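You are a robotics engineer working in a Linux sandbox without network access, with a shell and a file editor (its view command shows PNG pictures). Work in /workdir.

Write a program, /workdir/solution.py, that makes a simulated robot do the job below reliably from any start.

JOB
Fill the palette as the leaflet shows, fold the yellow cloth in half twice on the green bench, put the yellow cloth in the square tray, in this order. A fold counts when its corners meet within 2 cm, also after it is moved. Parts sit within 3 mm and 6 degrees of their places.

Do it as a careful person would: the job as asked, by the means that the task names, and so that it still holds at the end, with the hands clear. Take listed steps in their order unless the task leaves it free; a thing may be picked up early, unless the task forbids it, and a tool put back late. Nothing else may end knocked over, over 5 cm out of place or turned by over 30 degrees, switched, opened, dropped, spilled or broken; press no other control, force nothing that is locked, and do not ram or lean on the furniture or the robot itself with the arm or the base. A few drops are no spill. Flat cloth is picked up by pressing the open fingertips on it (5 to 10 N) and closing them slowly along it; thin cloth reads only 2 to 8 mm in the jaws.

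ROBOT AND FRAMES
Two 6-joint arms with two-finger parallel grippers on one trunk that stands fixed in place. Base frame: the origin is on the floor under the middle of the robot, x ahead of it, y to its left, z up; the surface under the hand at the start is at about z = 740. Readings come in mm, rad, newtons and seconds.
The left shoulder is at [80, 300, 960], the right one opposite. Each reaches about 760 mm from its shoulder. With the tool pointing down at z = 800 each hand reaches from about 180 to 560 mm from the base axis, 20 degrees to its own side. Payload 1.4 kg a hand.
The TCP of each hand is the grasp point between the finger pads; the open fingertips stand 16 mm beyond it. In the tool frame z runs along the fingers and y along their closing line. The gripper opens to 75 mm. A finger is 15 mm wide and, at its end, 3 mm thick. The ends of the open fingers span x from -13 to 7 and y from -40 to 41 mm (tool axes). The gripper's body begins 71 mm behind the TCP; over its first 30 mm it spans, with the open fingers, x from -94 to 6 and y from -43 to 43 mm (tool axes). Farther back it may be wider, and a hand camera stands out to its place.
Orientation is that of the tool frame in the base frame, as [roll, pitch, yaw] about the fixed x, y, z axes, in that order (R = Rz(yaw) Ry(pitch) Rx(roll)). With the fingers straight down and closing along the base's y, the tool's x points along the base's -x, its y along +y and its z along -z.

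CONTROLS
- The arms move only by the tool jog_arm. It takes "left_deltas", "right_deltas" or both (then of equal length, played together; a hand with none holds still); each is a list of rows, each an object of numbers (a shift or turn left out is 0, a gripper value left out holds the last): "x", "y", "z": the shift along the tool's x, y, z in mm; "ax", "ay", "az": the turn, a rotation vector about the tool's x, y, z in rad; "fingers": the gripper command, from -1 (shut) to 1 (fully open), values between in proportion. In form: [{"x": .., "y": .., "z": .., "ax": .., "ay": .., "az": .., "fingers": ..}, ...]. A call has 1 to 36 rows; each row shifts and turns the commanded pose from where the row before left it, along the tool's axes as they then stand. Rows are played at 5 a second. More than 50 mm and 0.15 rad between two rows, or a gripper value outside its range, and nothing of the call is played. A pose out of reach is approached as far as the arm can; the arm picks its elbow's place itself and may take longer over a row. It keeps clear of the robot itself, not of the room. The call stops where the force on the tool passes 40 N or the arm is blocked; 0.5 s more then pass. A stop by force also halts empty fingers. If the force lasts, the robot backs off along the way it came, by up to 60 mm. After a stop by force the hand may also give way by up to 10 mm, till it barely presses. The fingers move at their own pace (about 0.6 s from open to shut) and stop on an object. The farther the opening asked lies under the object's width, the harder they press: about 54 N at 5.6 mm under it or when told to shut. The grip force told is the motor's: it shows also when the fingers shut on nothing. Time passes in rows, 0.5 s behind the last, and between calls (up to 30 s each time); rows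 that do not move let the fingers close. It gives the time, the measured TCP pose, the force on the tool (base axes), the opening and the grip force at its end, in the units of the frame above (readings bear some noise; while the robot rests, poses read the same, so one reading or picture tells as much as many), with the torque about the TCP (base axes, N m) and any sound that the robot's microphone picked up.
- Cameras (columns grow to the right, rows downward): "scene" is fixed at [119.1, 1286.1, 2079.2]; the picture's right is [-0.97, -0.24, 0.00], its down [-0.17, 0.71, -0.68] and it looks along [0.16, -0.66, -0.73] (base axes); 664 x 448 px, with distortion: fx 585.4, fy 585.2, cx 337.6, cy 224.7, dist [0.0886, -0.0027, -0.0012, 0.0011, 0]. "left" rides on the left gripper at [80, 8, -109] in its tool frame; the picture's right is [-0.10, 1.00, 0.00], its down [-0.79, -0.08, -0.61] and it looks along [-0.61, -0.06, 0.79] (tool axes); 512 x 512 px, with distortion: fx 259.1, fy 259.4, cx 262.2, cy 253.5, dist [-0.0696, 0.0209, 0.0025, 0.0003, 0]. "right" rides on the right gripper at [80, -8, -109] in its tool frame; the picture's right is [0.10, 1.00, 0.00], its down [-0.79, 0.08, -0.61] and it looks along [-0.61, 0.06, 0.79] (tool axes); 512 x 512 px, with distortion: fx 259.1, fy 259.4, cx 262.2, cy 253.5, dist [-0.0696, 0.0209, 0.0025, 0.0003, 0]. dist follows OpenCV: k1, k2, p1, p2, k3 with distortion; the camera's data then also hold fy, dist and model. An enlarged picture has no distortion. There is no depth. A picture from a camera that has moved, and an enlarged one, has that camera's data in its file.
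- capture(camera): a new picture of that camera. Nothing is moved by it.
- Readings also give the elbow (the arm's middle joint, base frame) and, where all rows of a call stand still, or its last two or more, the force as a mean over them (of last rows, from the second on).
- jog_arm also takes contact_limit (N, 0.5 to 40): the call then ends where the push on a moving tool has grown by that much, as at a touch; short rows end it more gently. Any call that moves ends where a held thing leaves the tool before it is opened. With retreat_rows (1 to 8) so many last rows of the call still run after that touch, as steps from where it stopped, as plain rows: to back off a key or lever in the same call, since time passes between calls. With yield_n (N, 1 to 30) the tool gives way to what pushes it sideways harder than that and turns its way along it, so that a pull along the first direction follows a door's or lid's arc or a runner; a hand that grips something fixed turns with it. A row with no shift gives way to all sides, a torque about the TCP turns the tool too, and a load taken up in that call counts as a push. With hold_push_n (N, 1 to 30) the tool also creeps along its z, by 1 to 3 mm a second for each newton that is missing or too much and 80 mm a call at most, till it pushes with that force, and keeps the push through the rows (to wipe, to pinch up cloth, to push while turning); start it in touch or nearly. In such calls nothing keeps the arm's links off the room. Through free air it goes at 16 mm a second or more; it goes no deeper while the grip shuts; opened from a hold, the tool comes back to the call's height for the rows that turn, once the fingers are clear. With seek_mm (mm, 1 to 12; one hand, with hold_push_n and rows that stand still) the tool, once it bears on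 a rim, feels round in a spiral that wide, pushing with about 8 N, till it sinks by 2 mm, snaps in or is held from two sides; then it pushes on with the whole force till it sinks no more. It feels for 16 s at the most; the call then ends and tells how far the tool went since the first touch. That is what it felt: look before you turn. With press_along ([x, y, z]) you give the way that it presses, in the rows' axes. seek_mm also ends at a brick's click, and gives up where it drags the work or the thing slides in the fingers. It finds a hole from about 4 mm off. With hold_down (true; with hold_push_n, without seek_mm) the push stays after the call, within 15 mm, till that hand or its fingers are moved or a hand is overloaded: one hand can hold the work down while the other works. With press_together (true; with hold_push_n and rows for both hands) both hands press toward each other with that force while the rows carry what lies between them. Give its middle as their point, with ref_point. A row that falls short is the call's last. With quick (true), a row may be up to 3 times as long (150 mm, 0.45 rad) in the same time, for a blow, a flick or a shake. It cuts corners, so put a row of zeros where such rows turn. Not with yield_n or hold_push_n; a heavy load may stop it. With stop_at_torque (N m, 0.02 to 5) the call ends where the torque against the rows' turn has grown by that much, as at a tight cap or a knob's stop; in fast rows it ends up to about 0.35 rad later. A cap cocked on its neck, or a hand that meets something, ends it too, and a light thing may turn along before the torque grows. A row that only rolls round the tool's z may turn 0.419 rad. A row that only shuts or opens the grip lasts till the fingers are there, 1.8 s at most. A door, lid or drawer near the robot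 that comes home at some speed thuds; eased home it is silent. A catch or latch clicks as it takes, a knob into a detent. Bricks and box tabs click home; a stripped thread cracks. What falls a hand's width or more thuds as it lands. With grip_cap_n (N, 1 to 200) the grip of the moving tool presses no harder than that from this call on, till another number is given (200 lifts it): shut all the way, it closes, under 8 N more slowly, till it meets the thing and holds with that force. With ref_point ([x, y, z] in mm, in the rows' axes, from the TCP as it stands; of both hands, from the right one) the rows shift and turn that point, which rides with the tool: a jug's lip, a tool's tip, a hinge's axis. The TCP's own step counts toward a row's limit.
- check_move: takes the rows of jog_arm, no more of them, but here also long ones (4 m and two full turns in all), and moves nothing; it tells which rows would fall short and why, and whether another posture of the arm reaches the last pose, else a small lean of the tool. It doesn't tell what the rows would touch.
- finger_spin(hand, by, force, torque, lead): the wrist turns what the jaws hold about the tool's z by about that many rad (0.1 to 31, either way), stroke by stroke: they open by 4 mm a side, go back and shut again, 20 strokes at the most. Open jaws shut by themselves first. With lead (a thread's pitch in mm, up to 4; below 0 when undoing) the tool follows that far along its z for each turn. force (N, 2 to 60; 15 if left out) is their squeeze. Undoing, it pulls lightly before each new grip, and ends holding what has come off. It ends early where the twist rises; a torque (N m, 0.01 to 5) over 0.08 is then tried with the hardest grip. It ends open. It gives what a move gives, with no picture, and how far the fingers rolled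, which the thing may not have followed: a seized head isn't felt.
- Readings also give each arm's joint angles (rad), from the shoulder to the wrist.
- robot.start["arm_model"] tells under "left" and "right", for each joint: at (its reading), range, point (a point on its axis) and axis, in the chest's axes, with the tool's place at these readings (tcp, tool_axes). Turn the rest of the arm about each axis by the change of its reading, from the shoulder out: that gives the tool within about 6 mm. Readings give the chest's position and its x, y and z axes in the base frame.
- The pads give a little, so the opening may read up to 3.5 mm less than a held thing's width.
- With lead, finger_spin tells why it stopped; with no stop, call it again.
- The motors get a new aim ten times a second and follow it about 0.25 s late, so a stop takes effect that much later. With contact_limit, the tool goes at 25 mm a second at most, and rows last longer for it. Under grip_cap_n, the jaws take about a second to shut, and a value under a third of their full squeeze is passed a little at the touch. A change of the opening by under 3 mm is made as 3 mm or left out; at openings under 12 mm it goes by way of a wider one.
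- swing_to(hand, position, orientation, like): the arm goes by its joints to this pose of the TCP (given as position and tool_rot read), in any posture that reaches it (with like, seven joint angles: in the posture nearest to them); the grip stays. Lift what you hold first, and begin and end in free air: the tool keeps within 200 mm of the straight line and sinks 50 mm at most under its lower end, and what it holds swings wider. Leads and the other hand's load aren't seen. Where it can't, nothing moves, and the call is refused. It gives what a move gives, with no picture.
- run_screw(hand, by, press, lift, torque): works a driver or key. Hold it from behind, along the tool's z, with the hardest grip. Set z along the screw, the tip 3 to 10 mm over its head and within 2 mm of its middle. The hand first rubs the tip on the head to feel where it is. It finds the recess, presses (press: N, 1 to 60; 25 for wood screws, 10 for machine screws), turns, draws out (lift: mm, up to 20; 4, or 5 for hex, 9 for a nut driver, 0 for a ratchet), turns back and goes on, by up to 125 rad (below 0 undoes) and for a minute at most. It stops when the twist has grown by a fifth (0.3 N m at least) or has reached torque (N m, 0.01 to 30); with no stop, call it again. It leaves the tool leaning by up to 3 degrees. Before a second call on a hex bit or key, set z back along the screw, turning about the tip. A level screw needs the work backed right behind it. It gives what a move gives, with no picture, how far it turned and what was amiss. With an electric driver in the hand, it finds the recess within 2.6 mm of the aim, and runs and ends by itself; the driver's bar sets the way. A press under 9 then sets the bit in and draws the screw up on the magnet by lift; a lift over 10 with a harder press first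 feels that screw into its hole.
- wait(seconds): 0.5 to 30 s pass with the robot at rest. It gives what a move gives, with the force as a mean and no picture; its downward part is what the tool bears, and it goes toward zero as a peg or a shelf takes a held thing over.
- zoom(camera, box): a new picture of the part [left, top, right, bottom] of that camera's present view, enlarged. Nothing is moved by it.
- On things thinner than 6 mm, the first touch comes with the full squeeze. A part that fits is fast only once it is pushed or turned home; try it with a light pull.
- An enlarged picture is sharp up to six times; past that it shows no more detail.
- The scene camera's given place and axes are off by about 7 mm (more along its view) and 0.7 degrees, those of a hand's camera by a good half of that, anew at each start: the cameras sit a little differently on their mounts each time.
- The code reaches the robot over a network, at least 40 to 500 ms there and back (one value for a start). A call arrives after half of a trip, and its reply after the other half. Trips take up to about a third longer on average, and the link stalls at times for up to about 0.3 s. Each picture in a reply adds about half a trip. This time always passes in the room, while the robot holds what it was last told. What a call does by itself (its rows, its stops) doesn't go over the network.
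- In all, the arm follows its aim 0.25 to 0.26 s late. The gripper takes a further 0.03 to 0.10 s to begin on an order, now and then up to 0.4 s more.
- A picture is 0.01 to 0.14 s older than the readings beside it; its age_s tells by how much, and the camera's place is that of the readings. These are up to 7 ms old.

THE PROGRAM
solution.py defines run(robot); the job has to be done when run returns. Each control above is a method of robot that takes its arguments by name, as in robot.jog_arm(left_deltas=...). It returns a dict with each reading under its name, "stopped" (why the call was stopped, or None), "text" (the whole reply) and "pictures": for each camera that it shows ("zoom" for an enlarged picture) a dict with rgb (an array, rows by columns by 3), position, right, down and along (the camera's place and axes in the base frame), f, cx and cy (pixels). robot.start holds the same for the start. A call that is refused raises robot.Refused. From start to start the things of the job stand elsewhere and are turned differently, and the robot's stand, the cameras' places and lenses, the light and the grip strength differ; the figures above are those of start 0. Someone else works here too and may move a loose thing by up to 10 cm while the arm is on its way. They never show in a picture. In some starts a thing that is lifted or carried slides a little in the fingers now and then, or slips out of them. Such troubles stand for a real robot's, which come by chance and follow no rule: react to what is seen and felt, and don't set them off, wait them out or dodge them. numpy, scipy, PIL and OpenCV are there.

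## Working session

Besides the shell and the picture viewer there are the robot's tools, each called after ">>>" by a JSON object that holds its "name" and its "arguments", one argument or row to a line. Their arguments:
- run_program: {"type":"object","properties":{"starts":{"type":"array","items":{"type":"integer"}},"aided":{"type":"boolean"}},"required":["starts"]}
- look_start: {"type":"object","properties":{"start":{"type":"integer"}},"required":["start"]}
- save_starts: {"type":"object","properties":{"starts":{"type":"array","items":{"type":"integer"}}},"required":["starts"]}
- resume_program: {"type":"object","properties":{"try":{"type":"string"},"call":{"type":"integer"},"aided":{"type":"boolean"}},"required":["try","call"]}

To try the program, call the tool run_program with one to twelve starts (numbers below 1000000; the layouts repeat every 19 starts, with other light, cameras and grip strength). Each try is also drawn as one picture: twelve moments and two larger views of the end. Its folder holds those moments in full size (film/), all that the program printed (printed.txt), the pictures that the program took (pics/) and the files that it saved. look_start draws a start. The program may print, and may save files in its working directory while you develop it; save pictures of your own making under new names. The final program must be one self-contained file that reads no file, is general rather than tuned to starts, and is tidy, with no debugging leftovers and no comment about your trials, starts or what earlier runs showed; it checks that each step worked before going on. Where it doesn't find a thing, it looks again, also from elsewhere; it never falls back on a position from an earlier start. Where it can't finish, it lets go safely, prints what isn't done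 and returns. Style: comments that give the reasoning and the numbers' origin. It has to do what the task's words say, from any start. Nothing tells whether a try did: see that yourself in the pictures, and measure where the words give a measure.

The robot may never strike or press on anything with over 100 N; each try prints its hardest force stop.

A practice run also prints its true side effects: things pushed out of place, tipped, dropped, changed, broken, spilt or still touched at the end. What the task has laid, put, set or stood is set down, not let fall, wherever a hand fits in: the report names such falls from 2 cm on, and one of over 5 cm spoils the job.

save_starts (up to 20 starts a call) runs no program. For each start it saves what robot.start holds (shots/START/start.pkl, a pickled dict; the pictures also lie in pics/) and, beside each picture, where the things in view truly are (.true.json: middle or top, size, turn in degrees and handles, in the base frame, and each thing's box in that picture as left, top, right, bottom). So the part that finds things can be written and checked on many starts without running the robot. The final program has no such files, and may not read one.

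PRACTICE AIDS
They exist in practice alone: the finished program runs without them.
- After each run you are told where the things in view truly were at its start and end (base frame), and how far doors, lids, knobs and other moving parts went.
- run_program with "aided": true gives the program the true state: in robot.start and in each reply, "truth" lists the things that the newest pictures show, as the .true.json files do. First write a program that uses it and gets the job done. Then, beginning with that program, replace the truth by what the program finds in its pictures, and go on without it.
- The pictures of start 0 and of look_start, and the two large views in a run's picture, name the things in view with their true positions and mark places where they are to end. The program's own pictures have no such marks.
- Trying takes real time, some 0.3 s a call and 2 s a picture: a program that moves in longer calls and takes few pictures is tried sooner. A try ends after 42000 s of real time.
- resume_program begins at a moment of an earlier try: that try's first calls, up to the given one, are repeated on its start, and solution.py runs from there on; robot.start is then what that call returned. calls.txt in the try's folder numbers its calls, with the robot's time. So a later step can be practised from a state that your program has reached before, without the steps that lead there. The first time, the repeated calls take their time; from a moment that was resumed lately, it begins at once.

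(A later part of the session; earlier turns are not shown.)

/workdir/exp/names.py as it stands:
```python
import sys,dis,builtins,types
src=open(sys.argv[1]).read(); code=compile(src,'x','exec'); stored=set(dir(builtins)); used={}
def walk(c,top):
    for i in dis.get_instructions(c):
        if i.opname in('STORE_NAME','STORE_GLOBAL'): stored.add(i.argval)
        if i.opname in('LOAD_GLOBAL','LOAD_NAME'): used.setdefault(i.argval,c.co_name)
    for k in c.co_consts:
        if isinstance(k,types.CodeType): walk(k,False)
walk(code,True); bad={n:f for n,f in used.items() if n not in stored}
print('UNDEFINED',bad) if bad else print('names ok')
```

```bash
cd /workdir; cat mk3.sh; cat exp/e43.py; ls exp; ls runs | tail -40
```

```text
#!/bin/sh
# dev build of an experiment on the cloth
cd /workdir; cat src/[1-8]*.py exp/dev3.py "$@" > solution.py; python3 exp/names.py solution.py
# the real loop; after a success the cloth is undone and folded again
LIMIT[:]=[5000,25,3000]
def main(rig,pal):
    F=ready(rig,pal); mishaps=0; force=[False]; g=F.gap_at
    F.gap_at=lambda *a: 999 if force[0] else g(*a)
    while True:
        try:
            force[0]&=F.folded
            if F.advance(mishaps%4==3): STORY.append('\n DONE true %.0f real %d\n'%(gaps_true()[-1],time.time()-T0)); force[0]=True
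            mishaps=0
        except Disturbed as e: trouble(e); mishaps+=1; F.put_down()
an1.py
an10.py
an11.py
an12.py
an13.py
an14.py
an15.py
an2.py
an20.py
an21.py
an22.py
an23.py
an3.py
an38.py
an4.py
an41.py
an5.py
an6.py
an7.py
an8.py
an9.py
base.py
cal_004_start0.pkl
cal_004_start9.pkl
cl.py
common.py
corners.py
cue.py
dev.py
dev2.py
dev3.py
e1.py
e10.py
e11.py
e12.py
e13.py
e14.py
e15.py
e16.py
e17.py
e18.py
e19.py
e2.py
e20.py
e21.py
e22.py
e23.py
e24.py
e25.py
e26.py
e27.py
e28.py
e29.py
e3.py
e30.py
e31.py
e32.py
e33.py
e34.py
e35.py
e37.py
e38.py
e4.py
e40.py
e41.py
e42.py
e43.py
e5.py
e6.py
e7.py
e8.py
e9.py
endgap.py
f1.py
f2.py
f2.sh
fake.py
g1.py
g2.py
g3.py
g4.py
gap.py
ir.py
k1.py
last_solution.txt
lay.pkl
lay.py
lay2.py
names.py
off.py
old_60_026.txt
old_70_fold_022.txt
old_70_fold_023.txt
old_70_fold_026.txt
opens.py
ortho.py
p3.py
pa.py
pal_geo.py
pans.pkl
pans_dev.py
pb.py
pc.py
pd.py
pe.py
pf.py
pg.py
planD.py
pp.py
q1.py
res.py
res2.py
res3.py
room2.py
rounds.py
rounds2.py
rs.py
sheet.py
shove.txt
show.py
showtag.py
showtray.py
showtray2.py
sight.pkl
st.py
st2.py
t1.py
t2.py
t3.py
t4.py
t5.py
t6.py
t7.py
t8.py
t9.py
tips0.py
tips1.py
tp.py
tr.py
tr2.py
u.py
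u2.py
v1.py
v10.py
v2.py
v3.py
v4.py
v5.py
v6.py
v7.py
v8.py
v9.py
ver.py
vis.py
vset.py
058_start44
058_start47
058_start6
058_start9
059_start10
059_start14
059_start19
059_start2
059_start21
059_start25
059_start28
059_start38
059_start44
059_start47
059_start6
059_start9
060_start10
060_start14
060_start19
060_start2
060_start21
060_start25
060_start28
060_start38
060_start44
060_start47
060_start6
060_start9
061_start100
061_start101
061_start102
061_start103
061_start104
061_start105
061_start106
061_start107
061_start108
061_start109
061_start110
061_start111
```

```bash
cd /workdir; cmp solution.py final_061.py && echo same; cat > solution.py <<'EOF'
def run(robot):
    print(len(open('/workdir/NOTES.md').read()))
EOF
```

```text
same
```

>>> {"name": "resume_program", "arguments": {
  "try": "061_start100",
  "call": 1,
  "aided": true
}}

```text
start 100: the program ran to its end; ended at 5 s after 0 calls; force stops 0; side effects: none; picture: runs/062_start100/film.png
truly, at the start (base frame, mm): china palette middle [253.0, 338.0, 748.0], turned -92.0 degrees; yellow paint pan middle [462.0, 268.0, 758.0], turned -134.0 degrees; orange paint pan middle [346.0, 264.0, 758.0], turned -5.0 degrees; red paint pan middle [519.0, 400.0, 749.0], turned -32.0 degrees; purple paint pan middle [366.0, 477.0, 758.0], turned -63.0 degrees; blue paint pan middle [434.0, 193.0, 749.0], turned 163.0 degrees; green paint pan middle [380.0, 411.0, 758.0], turned 0.0 degrees; brown paint pan middle [422.0, 510.0, 755.0], turned 173.0 degrees; black paint pan middle [356.0, 349.0, 758.0], turned -28.0 degrees; yellow cloth middle [342.0, 103.0, 761.0], its own corners [[262.0, 130.0, 741.0], [328.0, 42.0, 741.0], [386.0, 19.0, 741.0], [416.0, 233.0, 741.0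]], 26% lying open; green bench top [550.0, 300.0, 740.0], turned -90.0 degrees; square tray top [299.0, -238.0, 745.0], turned -75.0 degrees; square tray middle [299.0, -238.0, 755.0], turned -75.0 degrees; pan board middle [415.0, 380.0, 744.0], turned -90.0 degrees
truly, at the end (base frame, mm): china palette middle [253.0, 338.0, 748.0], turned -92.0 degrees; yellow paint pan middle [462.0, 268.0, 758.0], turned -134.0 degrees; orange paint pan middle [346.0, 264.0, 758.0], turned -5.0 degrees; red paint pan middle [519.0, 400.0, 749.0], turned -32.0 degrees; purple paint pan middle [366.0, 477.0, 758.0], turned -63.0 degrees; blue paint pan middle [434.0, 193.0, 749.0], turned 163.0 degrees; green paint pan middle [380.0, 411.0, 758.0], turned 0.0 degrees; brown paint pan middle [422.0, 510.0, 755.0], turned 173.0 degrees; black paint pan middle [356.0, 349.0, 758.0], turned -28.0 degrees; yellow cloth middle [342.0, 103.0, 761.0], its own corners [[262.0, 130.0, 741.0], [328.0, 42.0, 741.0], [386.0, 19.0, 741.0], [416.0, 233.0, 741.0]], 26% lying open; green bench top [550.0, 300.0, 740.0], turned -90.0 degrees; square tray top [299.0, -238.0, 745.0], turned -75.0 degrees; square tray middle [299.0, -238.0, 755.0], turned -75.0 degrees; pan board middle [415.0, 380.0, 744.0], turned -90.0 degrees
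16517
```

```bash
cd /workdir; cp final_061.py solution.py
```

```text
(no output)
```

```bash
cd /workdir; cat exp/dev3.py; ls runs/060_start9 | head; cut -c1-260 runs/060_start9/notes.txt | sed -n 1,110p
```

```text
# ---- dev helpers
import pickle,time,os,traceback
np.set_printoptions(precision=1,suppress=True,linewidth=200)
LOG=[]; TAG=['']; _D=dict(centre=[0,0,0],yaw=0,tilt=0,own_corners=[[0,0,0]]*4,lies_open=0,top_z=0); TRUTH={k:dict(_D) for k in ('yellow cloth','square tray','china palette','no paint')}; LIMIT=[6000,60,6500]; TROUBLES=[0]; T0=time.time()
class Spy:
    def __init__(s,robot): s.r=robot; s.start=robot.start; s.Refused=robot.Refused; s.time=robot.start.get('time',0); s.note(robot.start); s.last=robot.start
    def note(s,r):
        for t in r.get('truth') or []:
            if 'centre' in t: TRUTH[t['name']]=t
        s.time=r.get('time',s.time); s.last=r
        if 'time' in r: s.reading=r
    def __getattr__(s,n):
        f=getattr(s.r,n)
        def g(**k):
            s.calls=s.__dict__.get('calls',0)+1
            if s.time-s.start.get('time',0)>LIMIT[0] or time.time()-T0>LIMIT[2]: raise KeyboardInterrupt('watchdog time')
            if TROUBLES[0]>LIMIT[1]: raise KeyboardInterrupt('watchdog troubles')
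            r=f(**k); s.note(r)
            if 'time' in r and 'yellow cloth' in TRUTH: print(s.calls,TAG[0],r['time'],r['left_position'],r['right_position'],r['left_gripper_width'],r['right_gripper_width'],r['left_ft_force'][2],r['right_ft_force'][2],TRUTH['yellow cloth']['own_corners'],file=open('trace.txt','a'))
            odd=[x for x in r if len(x)>22 and 'joint' not in x and 'times' not in x]
            if odd or r.get('stopped'): note('  call',s.calls,n,r.get('stopped'),[(x,r[x]) for x in odd])
            return r
        return g
_look=Rig.look
def look(self,arm,*a):
    v=_look(self,arm,*a)
    LOG.append(dict(cam=arm.name,tag=TAG[0],pic=dict(rgb=v.rgb,f=v.focal[0],fy=v.focal[1],cx=v.centre[0],cy=v.centre[1],dist=v.dist),read=v.read,width=v.width,errors=arm.errors.copy(),given=arm.given_mount,wb=arm.white_balance,
        truth={k:dict(t) for k,t in TRUTH.items()},time=self.robot.time,call=self.robot.__dict__.get('calls',0),poses={a.name:a.pose for a in self.arms},widths={a.name:a.width for a in self.arms}))
    v.index=len(LOG)-1
    return v
Rig.look=look
class Jpg:
    def __init__(s,a): s.b=cv2.imencode('.jpg',np.ascontiguousarray(a),[cv2.IMWRITE_JPEG_QUALITY,93,cv2.IMWRITE_JPEG_SAMPLING_FACTOR,cv2.IMWRITE_JPEG_SAMPLING_FACTOR_444])[1]
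    def __reduce__(s): return cv2.imdecode,(s.b,1)
def save(**k): pickle.dump([dict(l,pic=dict(l['pic'],rgb=Jpg(l['pic']['rgb']))) for l in LOG],open('log.pkl','wb')); pickle.dump(k,open('state.pkl','wb'))
def true_pose(name):
    t=TRUTH[name]; return pose(t['centre'],rot_z(t['yaw']*DEG))
START=int(os.path.basename(os.getcwd()).split('start')[-1].split('_')[0]) if 'start' in os.path.basename(os.getcwd()) else -1
def scene(rig,box=None,tag=None):
    p=(rig.robot.capture(camera='scene')['pictures']['scene'] if box is None else rig.robot.zoom(camera='scene',box=box)['pictures']['zoom'])
    LOG.append(dict(cam='scene',tag=tag or TAG[0],pic=p,truth={k:dict(t) for k,t in TRUTH.items()},time=rig.robot.time,call=rig.robot.calls))
def scene_at(rig,p,size=500,tag=None):
    c=rig.robot.start['pictures']['scene']
    q=apply(inverse(camera_pose(c)),p); u=q[:2]/q[2]*c['f']+[c['cx'],c['cy']]; h=size/2/q[2]*c['f']
    u=np.clip(u,h,[664-h,448-h]); scene(rig,[int(u[0]-h),int(u[1]-h),int(u[0]+h),int(u[1]+h)],tag)
def own(): return np.array(TRUTH['yellow cloth']['own_corners'])
STATE={}
def note(*a):
    TROUBLES[0]+=str(a[0]).startswith('TROUBLE'); print(*a,file=open('notes.txt','a'))
def pan_errs(pans):
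    o=[]
    for p in pans:
        tn=min([k for k in TRUTH if 'paint' in k],key=lambda k:norm(p.middle-TRUTH[k]['centre'])); u=TRUTH[tn]
        o.append(f"{p.hue}/{tn.split()[0]} {p.middle-u['centre']} {np.arccos(p.pose[2,2])/DEG:.0f}/{u['tilt']} {p.shade:.2f}")
    return o
def report(tag):
    C=own(); t=TRUTH['yellow cloth']; D=sorted(norm(C[i]-C[j]) for i in range(4) for j in range(i))
    note(tag,C.astype(int).tolist(),'d',np.round(D).astype(int),t['lies_open'],t['top_z'])
    return D
IDX=[0,1,2,3]
_report=report
def report(tag):
    C=own()
    if tag=='  back':
        o=np.argsort(C[:,2]); h,t=sorted(o[:2],key=lambda i:-C[i,1]),sorted(o[2:],key=lambda i:-C[i,1]); IDX[:]=[h[0],t[0],t[1],h[1]]
    if not IDX or TAG[0].startswith('round'): return _report(tag)
    C=C[IDX]; t=TRUTH['yellow cloth']; D=sorted(norm(C[i]-C[j]) for i in range(4) for j in range(i)); I=lambda v:np.round(v).astype(int).tolist()
    if D[-1]>200: note(tag,'L1',I(C[0]),'2-1',I(C[1]-C[0]),'| L4',I(C[3]),'3-4',I(C[2]-C[3]),'d',I([norm(C[1]-C[0]),norm(C[2]-C[3])]),'top',t['top_z'],'log',len(LOG))
    else: note(tag,'L1',I(C[0]),'2',I(C[1]-C[0]),'3',I(C[2]-C[0]),'4',I(C[3]-C[0]),'max',I(D[-1]),'top',t['top_z'],'log',len(LOG))
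    return D
def trouble(e): note('TROUBLE',e,[(f.name,f.lineno) for f in traceback.extract_tb(e.__traceback__)][1:])
def DEV_HELD(arm): return apply(inverse(arm.pose),own()[IDX][2:]).round().astype(int).tolist()

STORY=[]
def gaps_true():
    C=own(); return sorted(norm(C[i]-C[j]) for i in range(4) for j in range(i))
def DEV_GAP(gaps):
    D=gaps_true(); report('   true'); STORY.append('%s[%s|%d]'%(TAG[0][:2],'/'.join('%.0f'%g for g in gaps),D[-1] if D[-1]<150 else D[1]))
def DEV_SEEN(F):
    c=F.cloth; f=c.frame(); TAG[0]='round' if not F.folded else 'look'; report('SEEN'); TAG[0]='look'
    note('  area %.2f'%(c.area/SIDE**2),c.whole,norm(f-np.roll(f,1,0)),'call',F.rig.robot.calls,'log',len(LOG),'t',F.rig.robot.time,'real',round(time.time()-T0))
    for k in c.corners: note('    ',k.point[:2],'h %.0f doubt %.1f true %.0f'%(k.height,k.doubt,norm(own()[:,:2]-k.point[:2]).min()))
def _mark(cls,name,letter):
    f=getattr(cls,name)
    def g(*a,**k):
        STORY.append(letter)
        try: return f(*a,**k)
        except Disturbed: STORY.append('!'); raise
    setattr(cls,name,g)
for _n,_l in (('spread','s'),('fetch','fetch'),('open_up','open'),('fold_once','F1'),('fold_again','F2'),('put_in_tray','T')): _mark(Folder,_n,_l)
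_plan=Folder.plan_room
def _plan_room(F): STORY.append('pans(t%d,r%d,tr%d)'%(F.rig.robot.time,time.time()-T0,TROUBLES[0])); _plan(F)
Folder.plan_room=_plan_room
def setup(robot,fresh=False):
    "rig with the calibration cached for this start"
    robot=Spy(robot); f=f'/workdir/cal/{START}.pkl'
    if os.path.exists(f) and not fresh:
        c=pickle.load(open(f,'rb'))
        if 'left' not in robot.start.get('pictures',{}) or 'right' not in robot.start['pictures']:
            robot.start=dict(robot.wait(seconds=.5)); robot.start['pictures']={n:dict(p,rgb=np.zeros((512,512,3),'u1')) for n,p in c['pics'].items()}
        rig=Rig(robot)
        for a in rig.arms: a.given_mount=c[a.name]['given']; a.set_errors(c[a.name]['errors']); a.white_balance=c[a.name]['wb']
        return rig,c['pal']
    rig=Rig(robot); TAG[0]='cal'; pal=calibrate(rig)
    pics={n:{k:v for k,v in robot.start['pictures'][n].items() if k!='rgb'} for n in ('left','right')}
    c={a.name:dict(given=a.given_mount,errors=a.errors,wb=a.white_balance) for a in rig.arms}|dict(pal=pal,pics=pics)
    pickle.dump(c,open('cal.pkl','wb'))
    try: pickle.dump(c,open(f,'wb'))
    except Exception as e: print('cannot cache',e)
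    return rig,pal
def dev_clear(F):
    "carries pans that lie in the cloth's place onto the palette"
    rig=F.rig; a=rig.left; k=0
    for n,t in list(TRUTH.items()):
        if 'paint pan' not in n or t['centre'][1]>F.place[1]+SIDE/2+32 or F.bench.grid.sample(F.bench.to_cloth,np.array([t['centre']]))[0]<1 or t['centre'][1]>F.palette[1,3]-112 and t['centre'][1]>F.place[1]+SIDE/2+20: continue
        p=np.array(t['centre'],float); T=stance(F.bench,a,at_height(p,max(744,t['foot_top_z'][1]-12)),t['yaw']*DEG)
        if T is None: continue
        rig.move(a,above(a,BENCH+70),above(a,BENCH+70,T),shifted(T,UP*25),opening=42); rig.play({a:[T]},step=15); rig.fingers([a],0)
        rig.play({a:[above(a,BENCH+70),leaning(a,apply(F.palette,[-60+45*(k%3),25-50*(k//3),0])*[1,1,0]+UP*(BENCH+70),0),leaning(a,apply(F.palette,[-60+45*(k%3),25-50*(k//3),0])*[1,1,0]+UP*(BENCH+24),0)]}); rig.fingers([a],45); k+=1
    rig.move(a,above(a)); note('cleared',k)

RNG=np.random.default_rng(START+1000*int(os.path.basename(os.getcwd())[:3]) if START>=0 else 0)
def say(tag):
    "true corner offsets into the story"
    C=own()[IDX]; I=lambda v:','.join('%d'%round(x) for x in v); D=gaps_true(); report(tag)
    STORY.append('\n %s '%tag+('%s | %s'%(I(C[1]-C[0]),I(C[2]-C[3])) if D[-1]>150 else '%s | %s | %s = %d'%(I(C[1]-C[0]),I(C[2]-C[0]),I(C[3]-C[0]),D[-1])))
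def ready(rig,pal):
    F=Folder(rig,pal); F.plan_room(); dev_clear(F); end=apply(pal,PALETTE_CORNERS)[:,1].min(); by=RIGHTMOST+SIDE/2+ROOM+4-end
    if by>9:
        G=Filler(rig,pal); G.bench=F.bench
        def chk(): 
            rig.move(rig.left,above(rig.left)); rig.robot.capture(camera='scene'); t=TRUTH['china palette']; t=t if t['centre'][0] else dict(centre=pal[:3,3]+[0,by,0],yaw=heading(pal[:3,0])/DEG); d=wrap(2*(t['yaw']*DEG-heading(pal[:3,0])))/2
            G.palette=pose(at_height(t['centre'],PALETTE_TOP),rot_z(d)@pal[:3,:3])
        G.check_palette=chk; G.slide_palette(pal[1,3]+by); F.palette=G.palette; F.plan_room()
    F.move_tray(F.tray_aside,22,.14); return F
def until(F,done,rounds):
    for _ in range(rounds):
        if done(): return True
        try: F.advance(False)
        except Disturbed as e: trouble(e); F.put_down()
    return done()
def run(robot):
    rig=None
    try:
        rig,pal=setup(robot); main(rig,pal)
    except (Exception,KeyboardInterrupt) as e:
        tb=traceback.extract_tb(e.__traceback__); print('EXC',repr(e)[:150],[(f.name,f.lineno) for f in tb][1:])
    finally:
        print(' '.join(STORY),'| real',round(time.time()-T0),file=open('story.txt','w')); save()
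calls.txt
film
film.png
log.pkl
notes.txt
pics
printed.txt
solution.py
state.pkl
story.txt
tray [ 394. -240.  745.] -0.16 true [395.0, -236.0, 755.0] -99.0 log 6
room [449.  49. 740.] end -402
cleared 2
slide to [ 381. -290.  745.] 0.0
tray [ 382. -291.  745.] 0.0 true [384.0, -288.0, 755.0] -90.0 log 12
SEEN [[364, 108, 741], [425, 18, 741], [474, 13, 741], [548, 186, 743]] d [ 49 109 145 188 200 208] 0.24 791.0
  area 0.25 True [160.4 224.9 160.4 224.9] call 62 log 16 t 74.5 real 82
     [401.1 -15.3] h 6 doubt 0.4 true 41
     [477.4  11.4] h -5 doubt 0.2 true 4
     [379.6 149.6] h 4 doubt 1.6 true 44
     [553.2 188.2] h -3 doubt 0.7 true 6
     [456.1  24.2] h 3 doubt 1.9 true 21
     [425.7  16.4] h -1 doubt 7.4 true 2
     [411.4 164.2] h -0 doubt 6.1 true 73
     [438.4  49.2] h 0 doubt 21.9 true 34
TAKE [('left', True, 1.5, 3, 6), ('right', False, 1.3, 2, 8)]
  sight right False [466.4  13.7 740. ] [-2.4 -0.2  0. ] true [ 7.6 -0.7  1. ] log 16
  pinch right slid [4.2 3.9 2.5] w 2.5 2.5 lean 0.63 yaw 77 held [13.7 -0.7  9.9]
  sight left True [553.2 188.2 740. ] [-5.  -5.4  0. ] true [-5.2 -2.2  3. ] log 17
  pinch left slid [ 8.8 -5.9  5. ] w 2.5 2.5 lean 0.42 yaw -72 held [20.2  6.2  9.7]
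  hang [[309, 208, 769], [338, -81, 758], [348, -110, 1056], [354, 196, 1053]] d [288 291 300 306 405 430] 0.1 1066.0
  half 138 154 [18, 31]
  hang [[311, 212, 770], [346, -82, 759], [349, -110, 1058], [354, 197, 1054]] d [288 296 300 307 406 434] 0.09 1067.0
  half 139 168 [18, 31]
  laid [[296, 218, 741], [304, -91, 741], [576, -105, 778], [581, 198, 774]] d [275 288 303 309 402 429] 0.87 788.0
SEEN [[296, 218, 741], [304, -91, 741], [614, -95, 748], [602, 211, 741]] d [306 306 309 310 424 446] 0.99 753.0
  area 1.03 True [316.1 319.3 316.1 319.3] call 106 log 22 t 142.2 real 263
     [300.2 217.3] h -0 doubt 0.8 true 4
     [619.5 -96.3] h 2 doubt 0.3 true 6
     [305.2 -89.7] h 2 doubt 0.4 true 2
     [600.2 215.9] h 6 doubt 1.3 true 5
TAKE [('left', True, 1.0, 0, 4), ('right', True, 1.0, 1, 2)]
  sight left True [300.2 217.3 740. ] [-3.  -0.4  0. ] true [-4.2  0.7  1. ] log 22
  pinch left slid [ 8.9 -2.3  3.4] w 2.5 2.2 lean 0.0 yaw -89 held [17.9 -0.6  8.4]
  sight right True [305.2 -89.7 740. ] [-2.4  5.4  0. ] true [-3.2  4.7  1. ] log 23
  pinch right slid [9.5 4.2 1.9] w 2.5 2.5 lean 0.14 yaw 91 held [26.2  5.   8.9]
  hang [[291, 194, 1058], [288, -102, 1055], [285, -109, 770], [260, 194, 780]] d [280 285 296 304 405 418] 0.11 1069.0
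  half 129 129 [27, 29]
  back L1 [299, 193, 758] 2-1 [145, 3, 96] | L4 [287, -108, 741] 3-4 [151, 8, 109] d [174, 186] top 863.0 log 24
   sight left tip [286.5 189.1 741.5] edges [array([287.4, 148.7, 741.5]), array([329.2, 203.4, 741.5])] true [299. 193. 758.] log 24
   sight right tip [ 288.3 -108.   741.5] edges [array([286.1, -67.9, 741.5]), array([ 328.8, -108.5,  741.5])] true [ 287. -108.  741.] log 25
  near L1 [298, 193, 758] 2-1 [62, 3, 65] | L4 [287, -108, 741] 3-4 [65, 8, 77] d [90, 101] top 831.0 log 26
   sight left tip [296.1 193.7 741.5] edges [array([287.9, 152.3, 741.5]), array([339.1, 204.2, 741.5])] true [298. 193. 758.] log 26
   sight right tip [ 288.1 -107.1  741.5] edges [array([287.2, -66.9, 741.5]), array([ 328.5, -107.7,  741.5])] true [ 287. -108.  741.] log 27
  over L1 [298, 193, 758] 2-1 [27, 4, -1] | L4 [287, -108, 741] 3-4 [32, 6, 15] d [27, 36] top 767.0 log 28
   tips [array([320. , 180.2, 751.2]), array([321. , -76.6, 751.3])] floor [743, 742]
DROPPED L1 [294, 197, 757] 2-1 [8, 8, -6] | L4 [283, -110, 741] 3-4 [9, 6, 4] d [13, 12] top 759.0 log 28
  IRON left 0.06 0.039 down [ 1.3 -0.1  4.3] slid [-16.6  -0.1   1. ] lean 0.06
   swept L1 [304, 205, 750] 2-1 [4, 2, 4] | L4 [281, -105, 741] 3-4 [10, 7, 4] d [6, 13] top 757.0 log 28
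  IRON right 0.059 0.036 down [-0.4 -1.4  3. ] slid [-14.9   0.    0.8] lean 0.06
   swept L1 [295, 201, 748] 2-1 [3, -1, 8] | L4 [299, -112, 741] 3-4 [1, 15, 2] d [9, 15] top 756.0 log 28
fold1 L1 [295, 201, 748] 2-1 [3, -1, 8] | L4 [289, -108, 741] 3-4 [2, 15, 2] d [9, 15] top 757.0 log 28
SEEN L1 [295, 201, 748] 2-1 [3, -1, 8] | L4 [289, -108, 741] 3-4 [2, 15, 2] d [9, 15] top 757.0 log 32
  area 0.53 True [322.7 159.2 322.7 159.2] call 176 log 32 t 245.1 real 615
     [455.3 208.8] h -2 doubt 0.6 true 158
     [ 447.  -114.5] h 3 doubt 0.1 true 157
     [300.  204.4] h 6 doubt 1.4 true 5
     [ 290.5 -108.2] h 1 doubt 0.4 true 1
     [447.9 -72.3] h -1 doubt 41.5 true 158
  GAP left [8. 5.] log 33
   true L1 [295, 201, 748] 2-1 [3, -1, 8] | L4 [289, -108, 741] 3-4 [2, 15, 2] d [9, 15] top 757.0 log 34
  GAP right [16. 12.] log 35
   true L1 [295, 201, 748] 2-1 [3, -1, 8] | L4 [289, -108, 741] 3-4 [2, 15, 2] d [9, 15] top 757.0 log 36
  rim left corner [ 290.4 -110.3  740. ] log 36
  PLOUGH left 36.0 w 3.1 down [1.5 2.  5.2] slid [-3.6 17.7  0.9] lean 0.0 0.07 [[0, 0, 0], [1, 1, 0], [-3, 13, 10], [1, 11, 12]] corner [-25.2 -30.8] held [[26, 3, 10], [26, -14, 7]]
  lifted L1 [296, 201, 748] 2-1 [3, 0, 8] | L4 [283, -73, 773] 3-4 [2, 17, -5] d [9, 18] top 774.0 log 37
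   held [[26, 8, 13], [27, -9, 10]]
  rim right corner [ 405.4 -104.6  740. ] log 38
  PLOUGH right 36.0 w 2.8 down [1.9 3.1 2. ] slid [ 0.8 17.6 -0.2] lean 0.2 -0.03 [[0, 1, 0], [0, 0, 0], [0, 0, 0], [2, 0, 1]] corner [ 17.3 -33.5] held [[107, 38, 17], [108, 28, -3]]
  up L1 [296, 202, 748] 2-1 [3, -1, 8] | L4 [286, -43, 809] 3-4 [-2, 11, -13] d [9, 17] top 817.0 log 39
   held [[28, 7, 11], [25, -10, 8]] span 92
   sight left tip [299.7 200.1 741.5] edges [array([297.2, 159.5, 741.5]), array([343.3, 205.7, 741.5])] true [296. 201. 748.] log 39
  close L1 [296, 201, 748] 2 [3, -1, 8] 3 [3, -55, 39] 4 [9, -67, 57] max 88 top 806.0 log 40
   lower [297.9 198.1 740. ] seen [298.5 206.9 740. ] holds [ 26.6 -28.2] held [[28, 8, 9], [21, -13, 5]]
  over L1 [295, 201, 747] 2 [4, 0, 9] 3 [5, -12, 9] 4 [6, -22, 23] max 32 top 784.0 log 40
   tips [array([326.2, 178.1, 756.1]), array([415.1, 154.7, 768.1])] off [array([ 1.1, -0.6,  2.1]), array([-1.9, -0. ,  2.1])]
  right off L1 [295, 201, 747] 2 [4, 0, 9] 3 [5, -12, 9] 4 [4, -21, 21] max 30 top 776.0 log 41
fold2 L1 [294, 201, 742] 2 [3, 3, 8] 3 [4, -7, 8] 4 [9, -9, 22] max 25 top 771.0 log 41
  IRON left 0.057 0.048 down [2.  0.  6.6] slid [ 0.1 19.8  1.2] lean 0.06
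   swept L1 [287, 187, 742] 2 [4, 3, 6] 3 [5, -7, 5] 4 [6, -9, 16] max 19 top 771.0 log 42
iron2 L1 [287, 190, 743] 2 [3, 3, 5] 3 [4, -6, 5] 4 [6, -7, 15] max 18 top 770.0 log 42
SEEN L1 [287, 190, 743] 2 [3, 3, 5] 3 [4, -6, 5] 4 [6, -7, 15] max 18 top 770.0 log 46
  area 0.27 True [161.5 163.  161.5 163. ] call 255 log 46 t 353.5 real 928
     [298.9  42.1] h 14 doubt 0.9 true 141
     [449.  206.3] h -1 doubt 1.4 true 158
     [292.  195.1] h 3 doubt 1.7 true 3
     [460.8  48.3] h -1 doubt 1.3 true 215
     [455.3 191.4] h -0 doubt 5.7 true 163
  GAP left [15. 13.] log 47
   true L1 [287, 190, 743] 2 [3, 3, 5] 3 [4, -6, 5] 4 [6, -7, 15] max 18 top 770.0 log 48
slide to [ 389.  -101.8  745. ] 0.06
tray [ 385. -108.  745.] 0.08 true [386.0, -105.0, 755.0] -86.0 log 54
  rim left corner [299.   35.3 740. ] log 54
  PLOUGH left 58.0 w 4.0 down [0.8 0.8 3.3] slid [-2.4 21.6  0.3] lean 0.0 0.06 [[1, -3, 0], [2, -3, 0], [3, -3, 0], [2, -2, -1]] corner [-67.8 -51. ] held [[67, 106, 28], [66, 107, 19]]
tray L1 [293, -44, 749] 2 [3, 2, 4] 3 [6, -8, 3] 4 [7, -7, 13] max 16 top 772.0 log 55
SEEN L1 [293, -44, 749] 2 [3, 2, 4] 3 [6, -8, 3] 4 [7, -7, 13] max 16 top 772.0 log 59
  area 0.26 True [153.9 166.8 153.9 166.8] call 313 log 59 t 433.9 real 1098
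     [ 314.7 -193.3] h 22 doubt 2.0 true 142
     [295.  -43.8] h 7 doubt 0.4 true 2
     [ 463.2 -175.8] h 16 doubt 1.7 true 205
     [452.1 -24.9] h 1 doubt 1.4 true 154
     [ 305.9 -139.7] h 0 doubt 225.7 true 88
  GAP left [16. 10.] log 60
   true L1 [293, -44, 749] 2 [3, 2, 4] 3 [6, -8, 3] 4 [7, -7, 13] max 16 top 772.0 log 61
SEEN L1 [293, -44, 749] 2 [3, 2, 4] 3 [6, -8, 3] 4 [7, -7, 13] max 16 top 772.0 log 65
  area 0.26 True [154.2 167.4 154.2 167.4] call 333 log 65 t 456.4 real 1121
     [ 316.1 -194. ] h 22 doubt 2.0 true 143
     [295.5 -44.3] h 8 doubt 0.4 true 2
     [ 462.8 -175.5] h 18 doubt 1.7 true 205
     [451.6 -25.2] h 1 doubt 1.7 true 154
```

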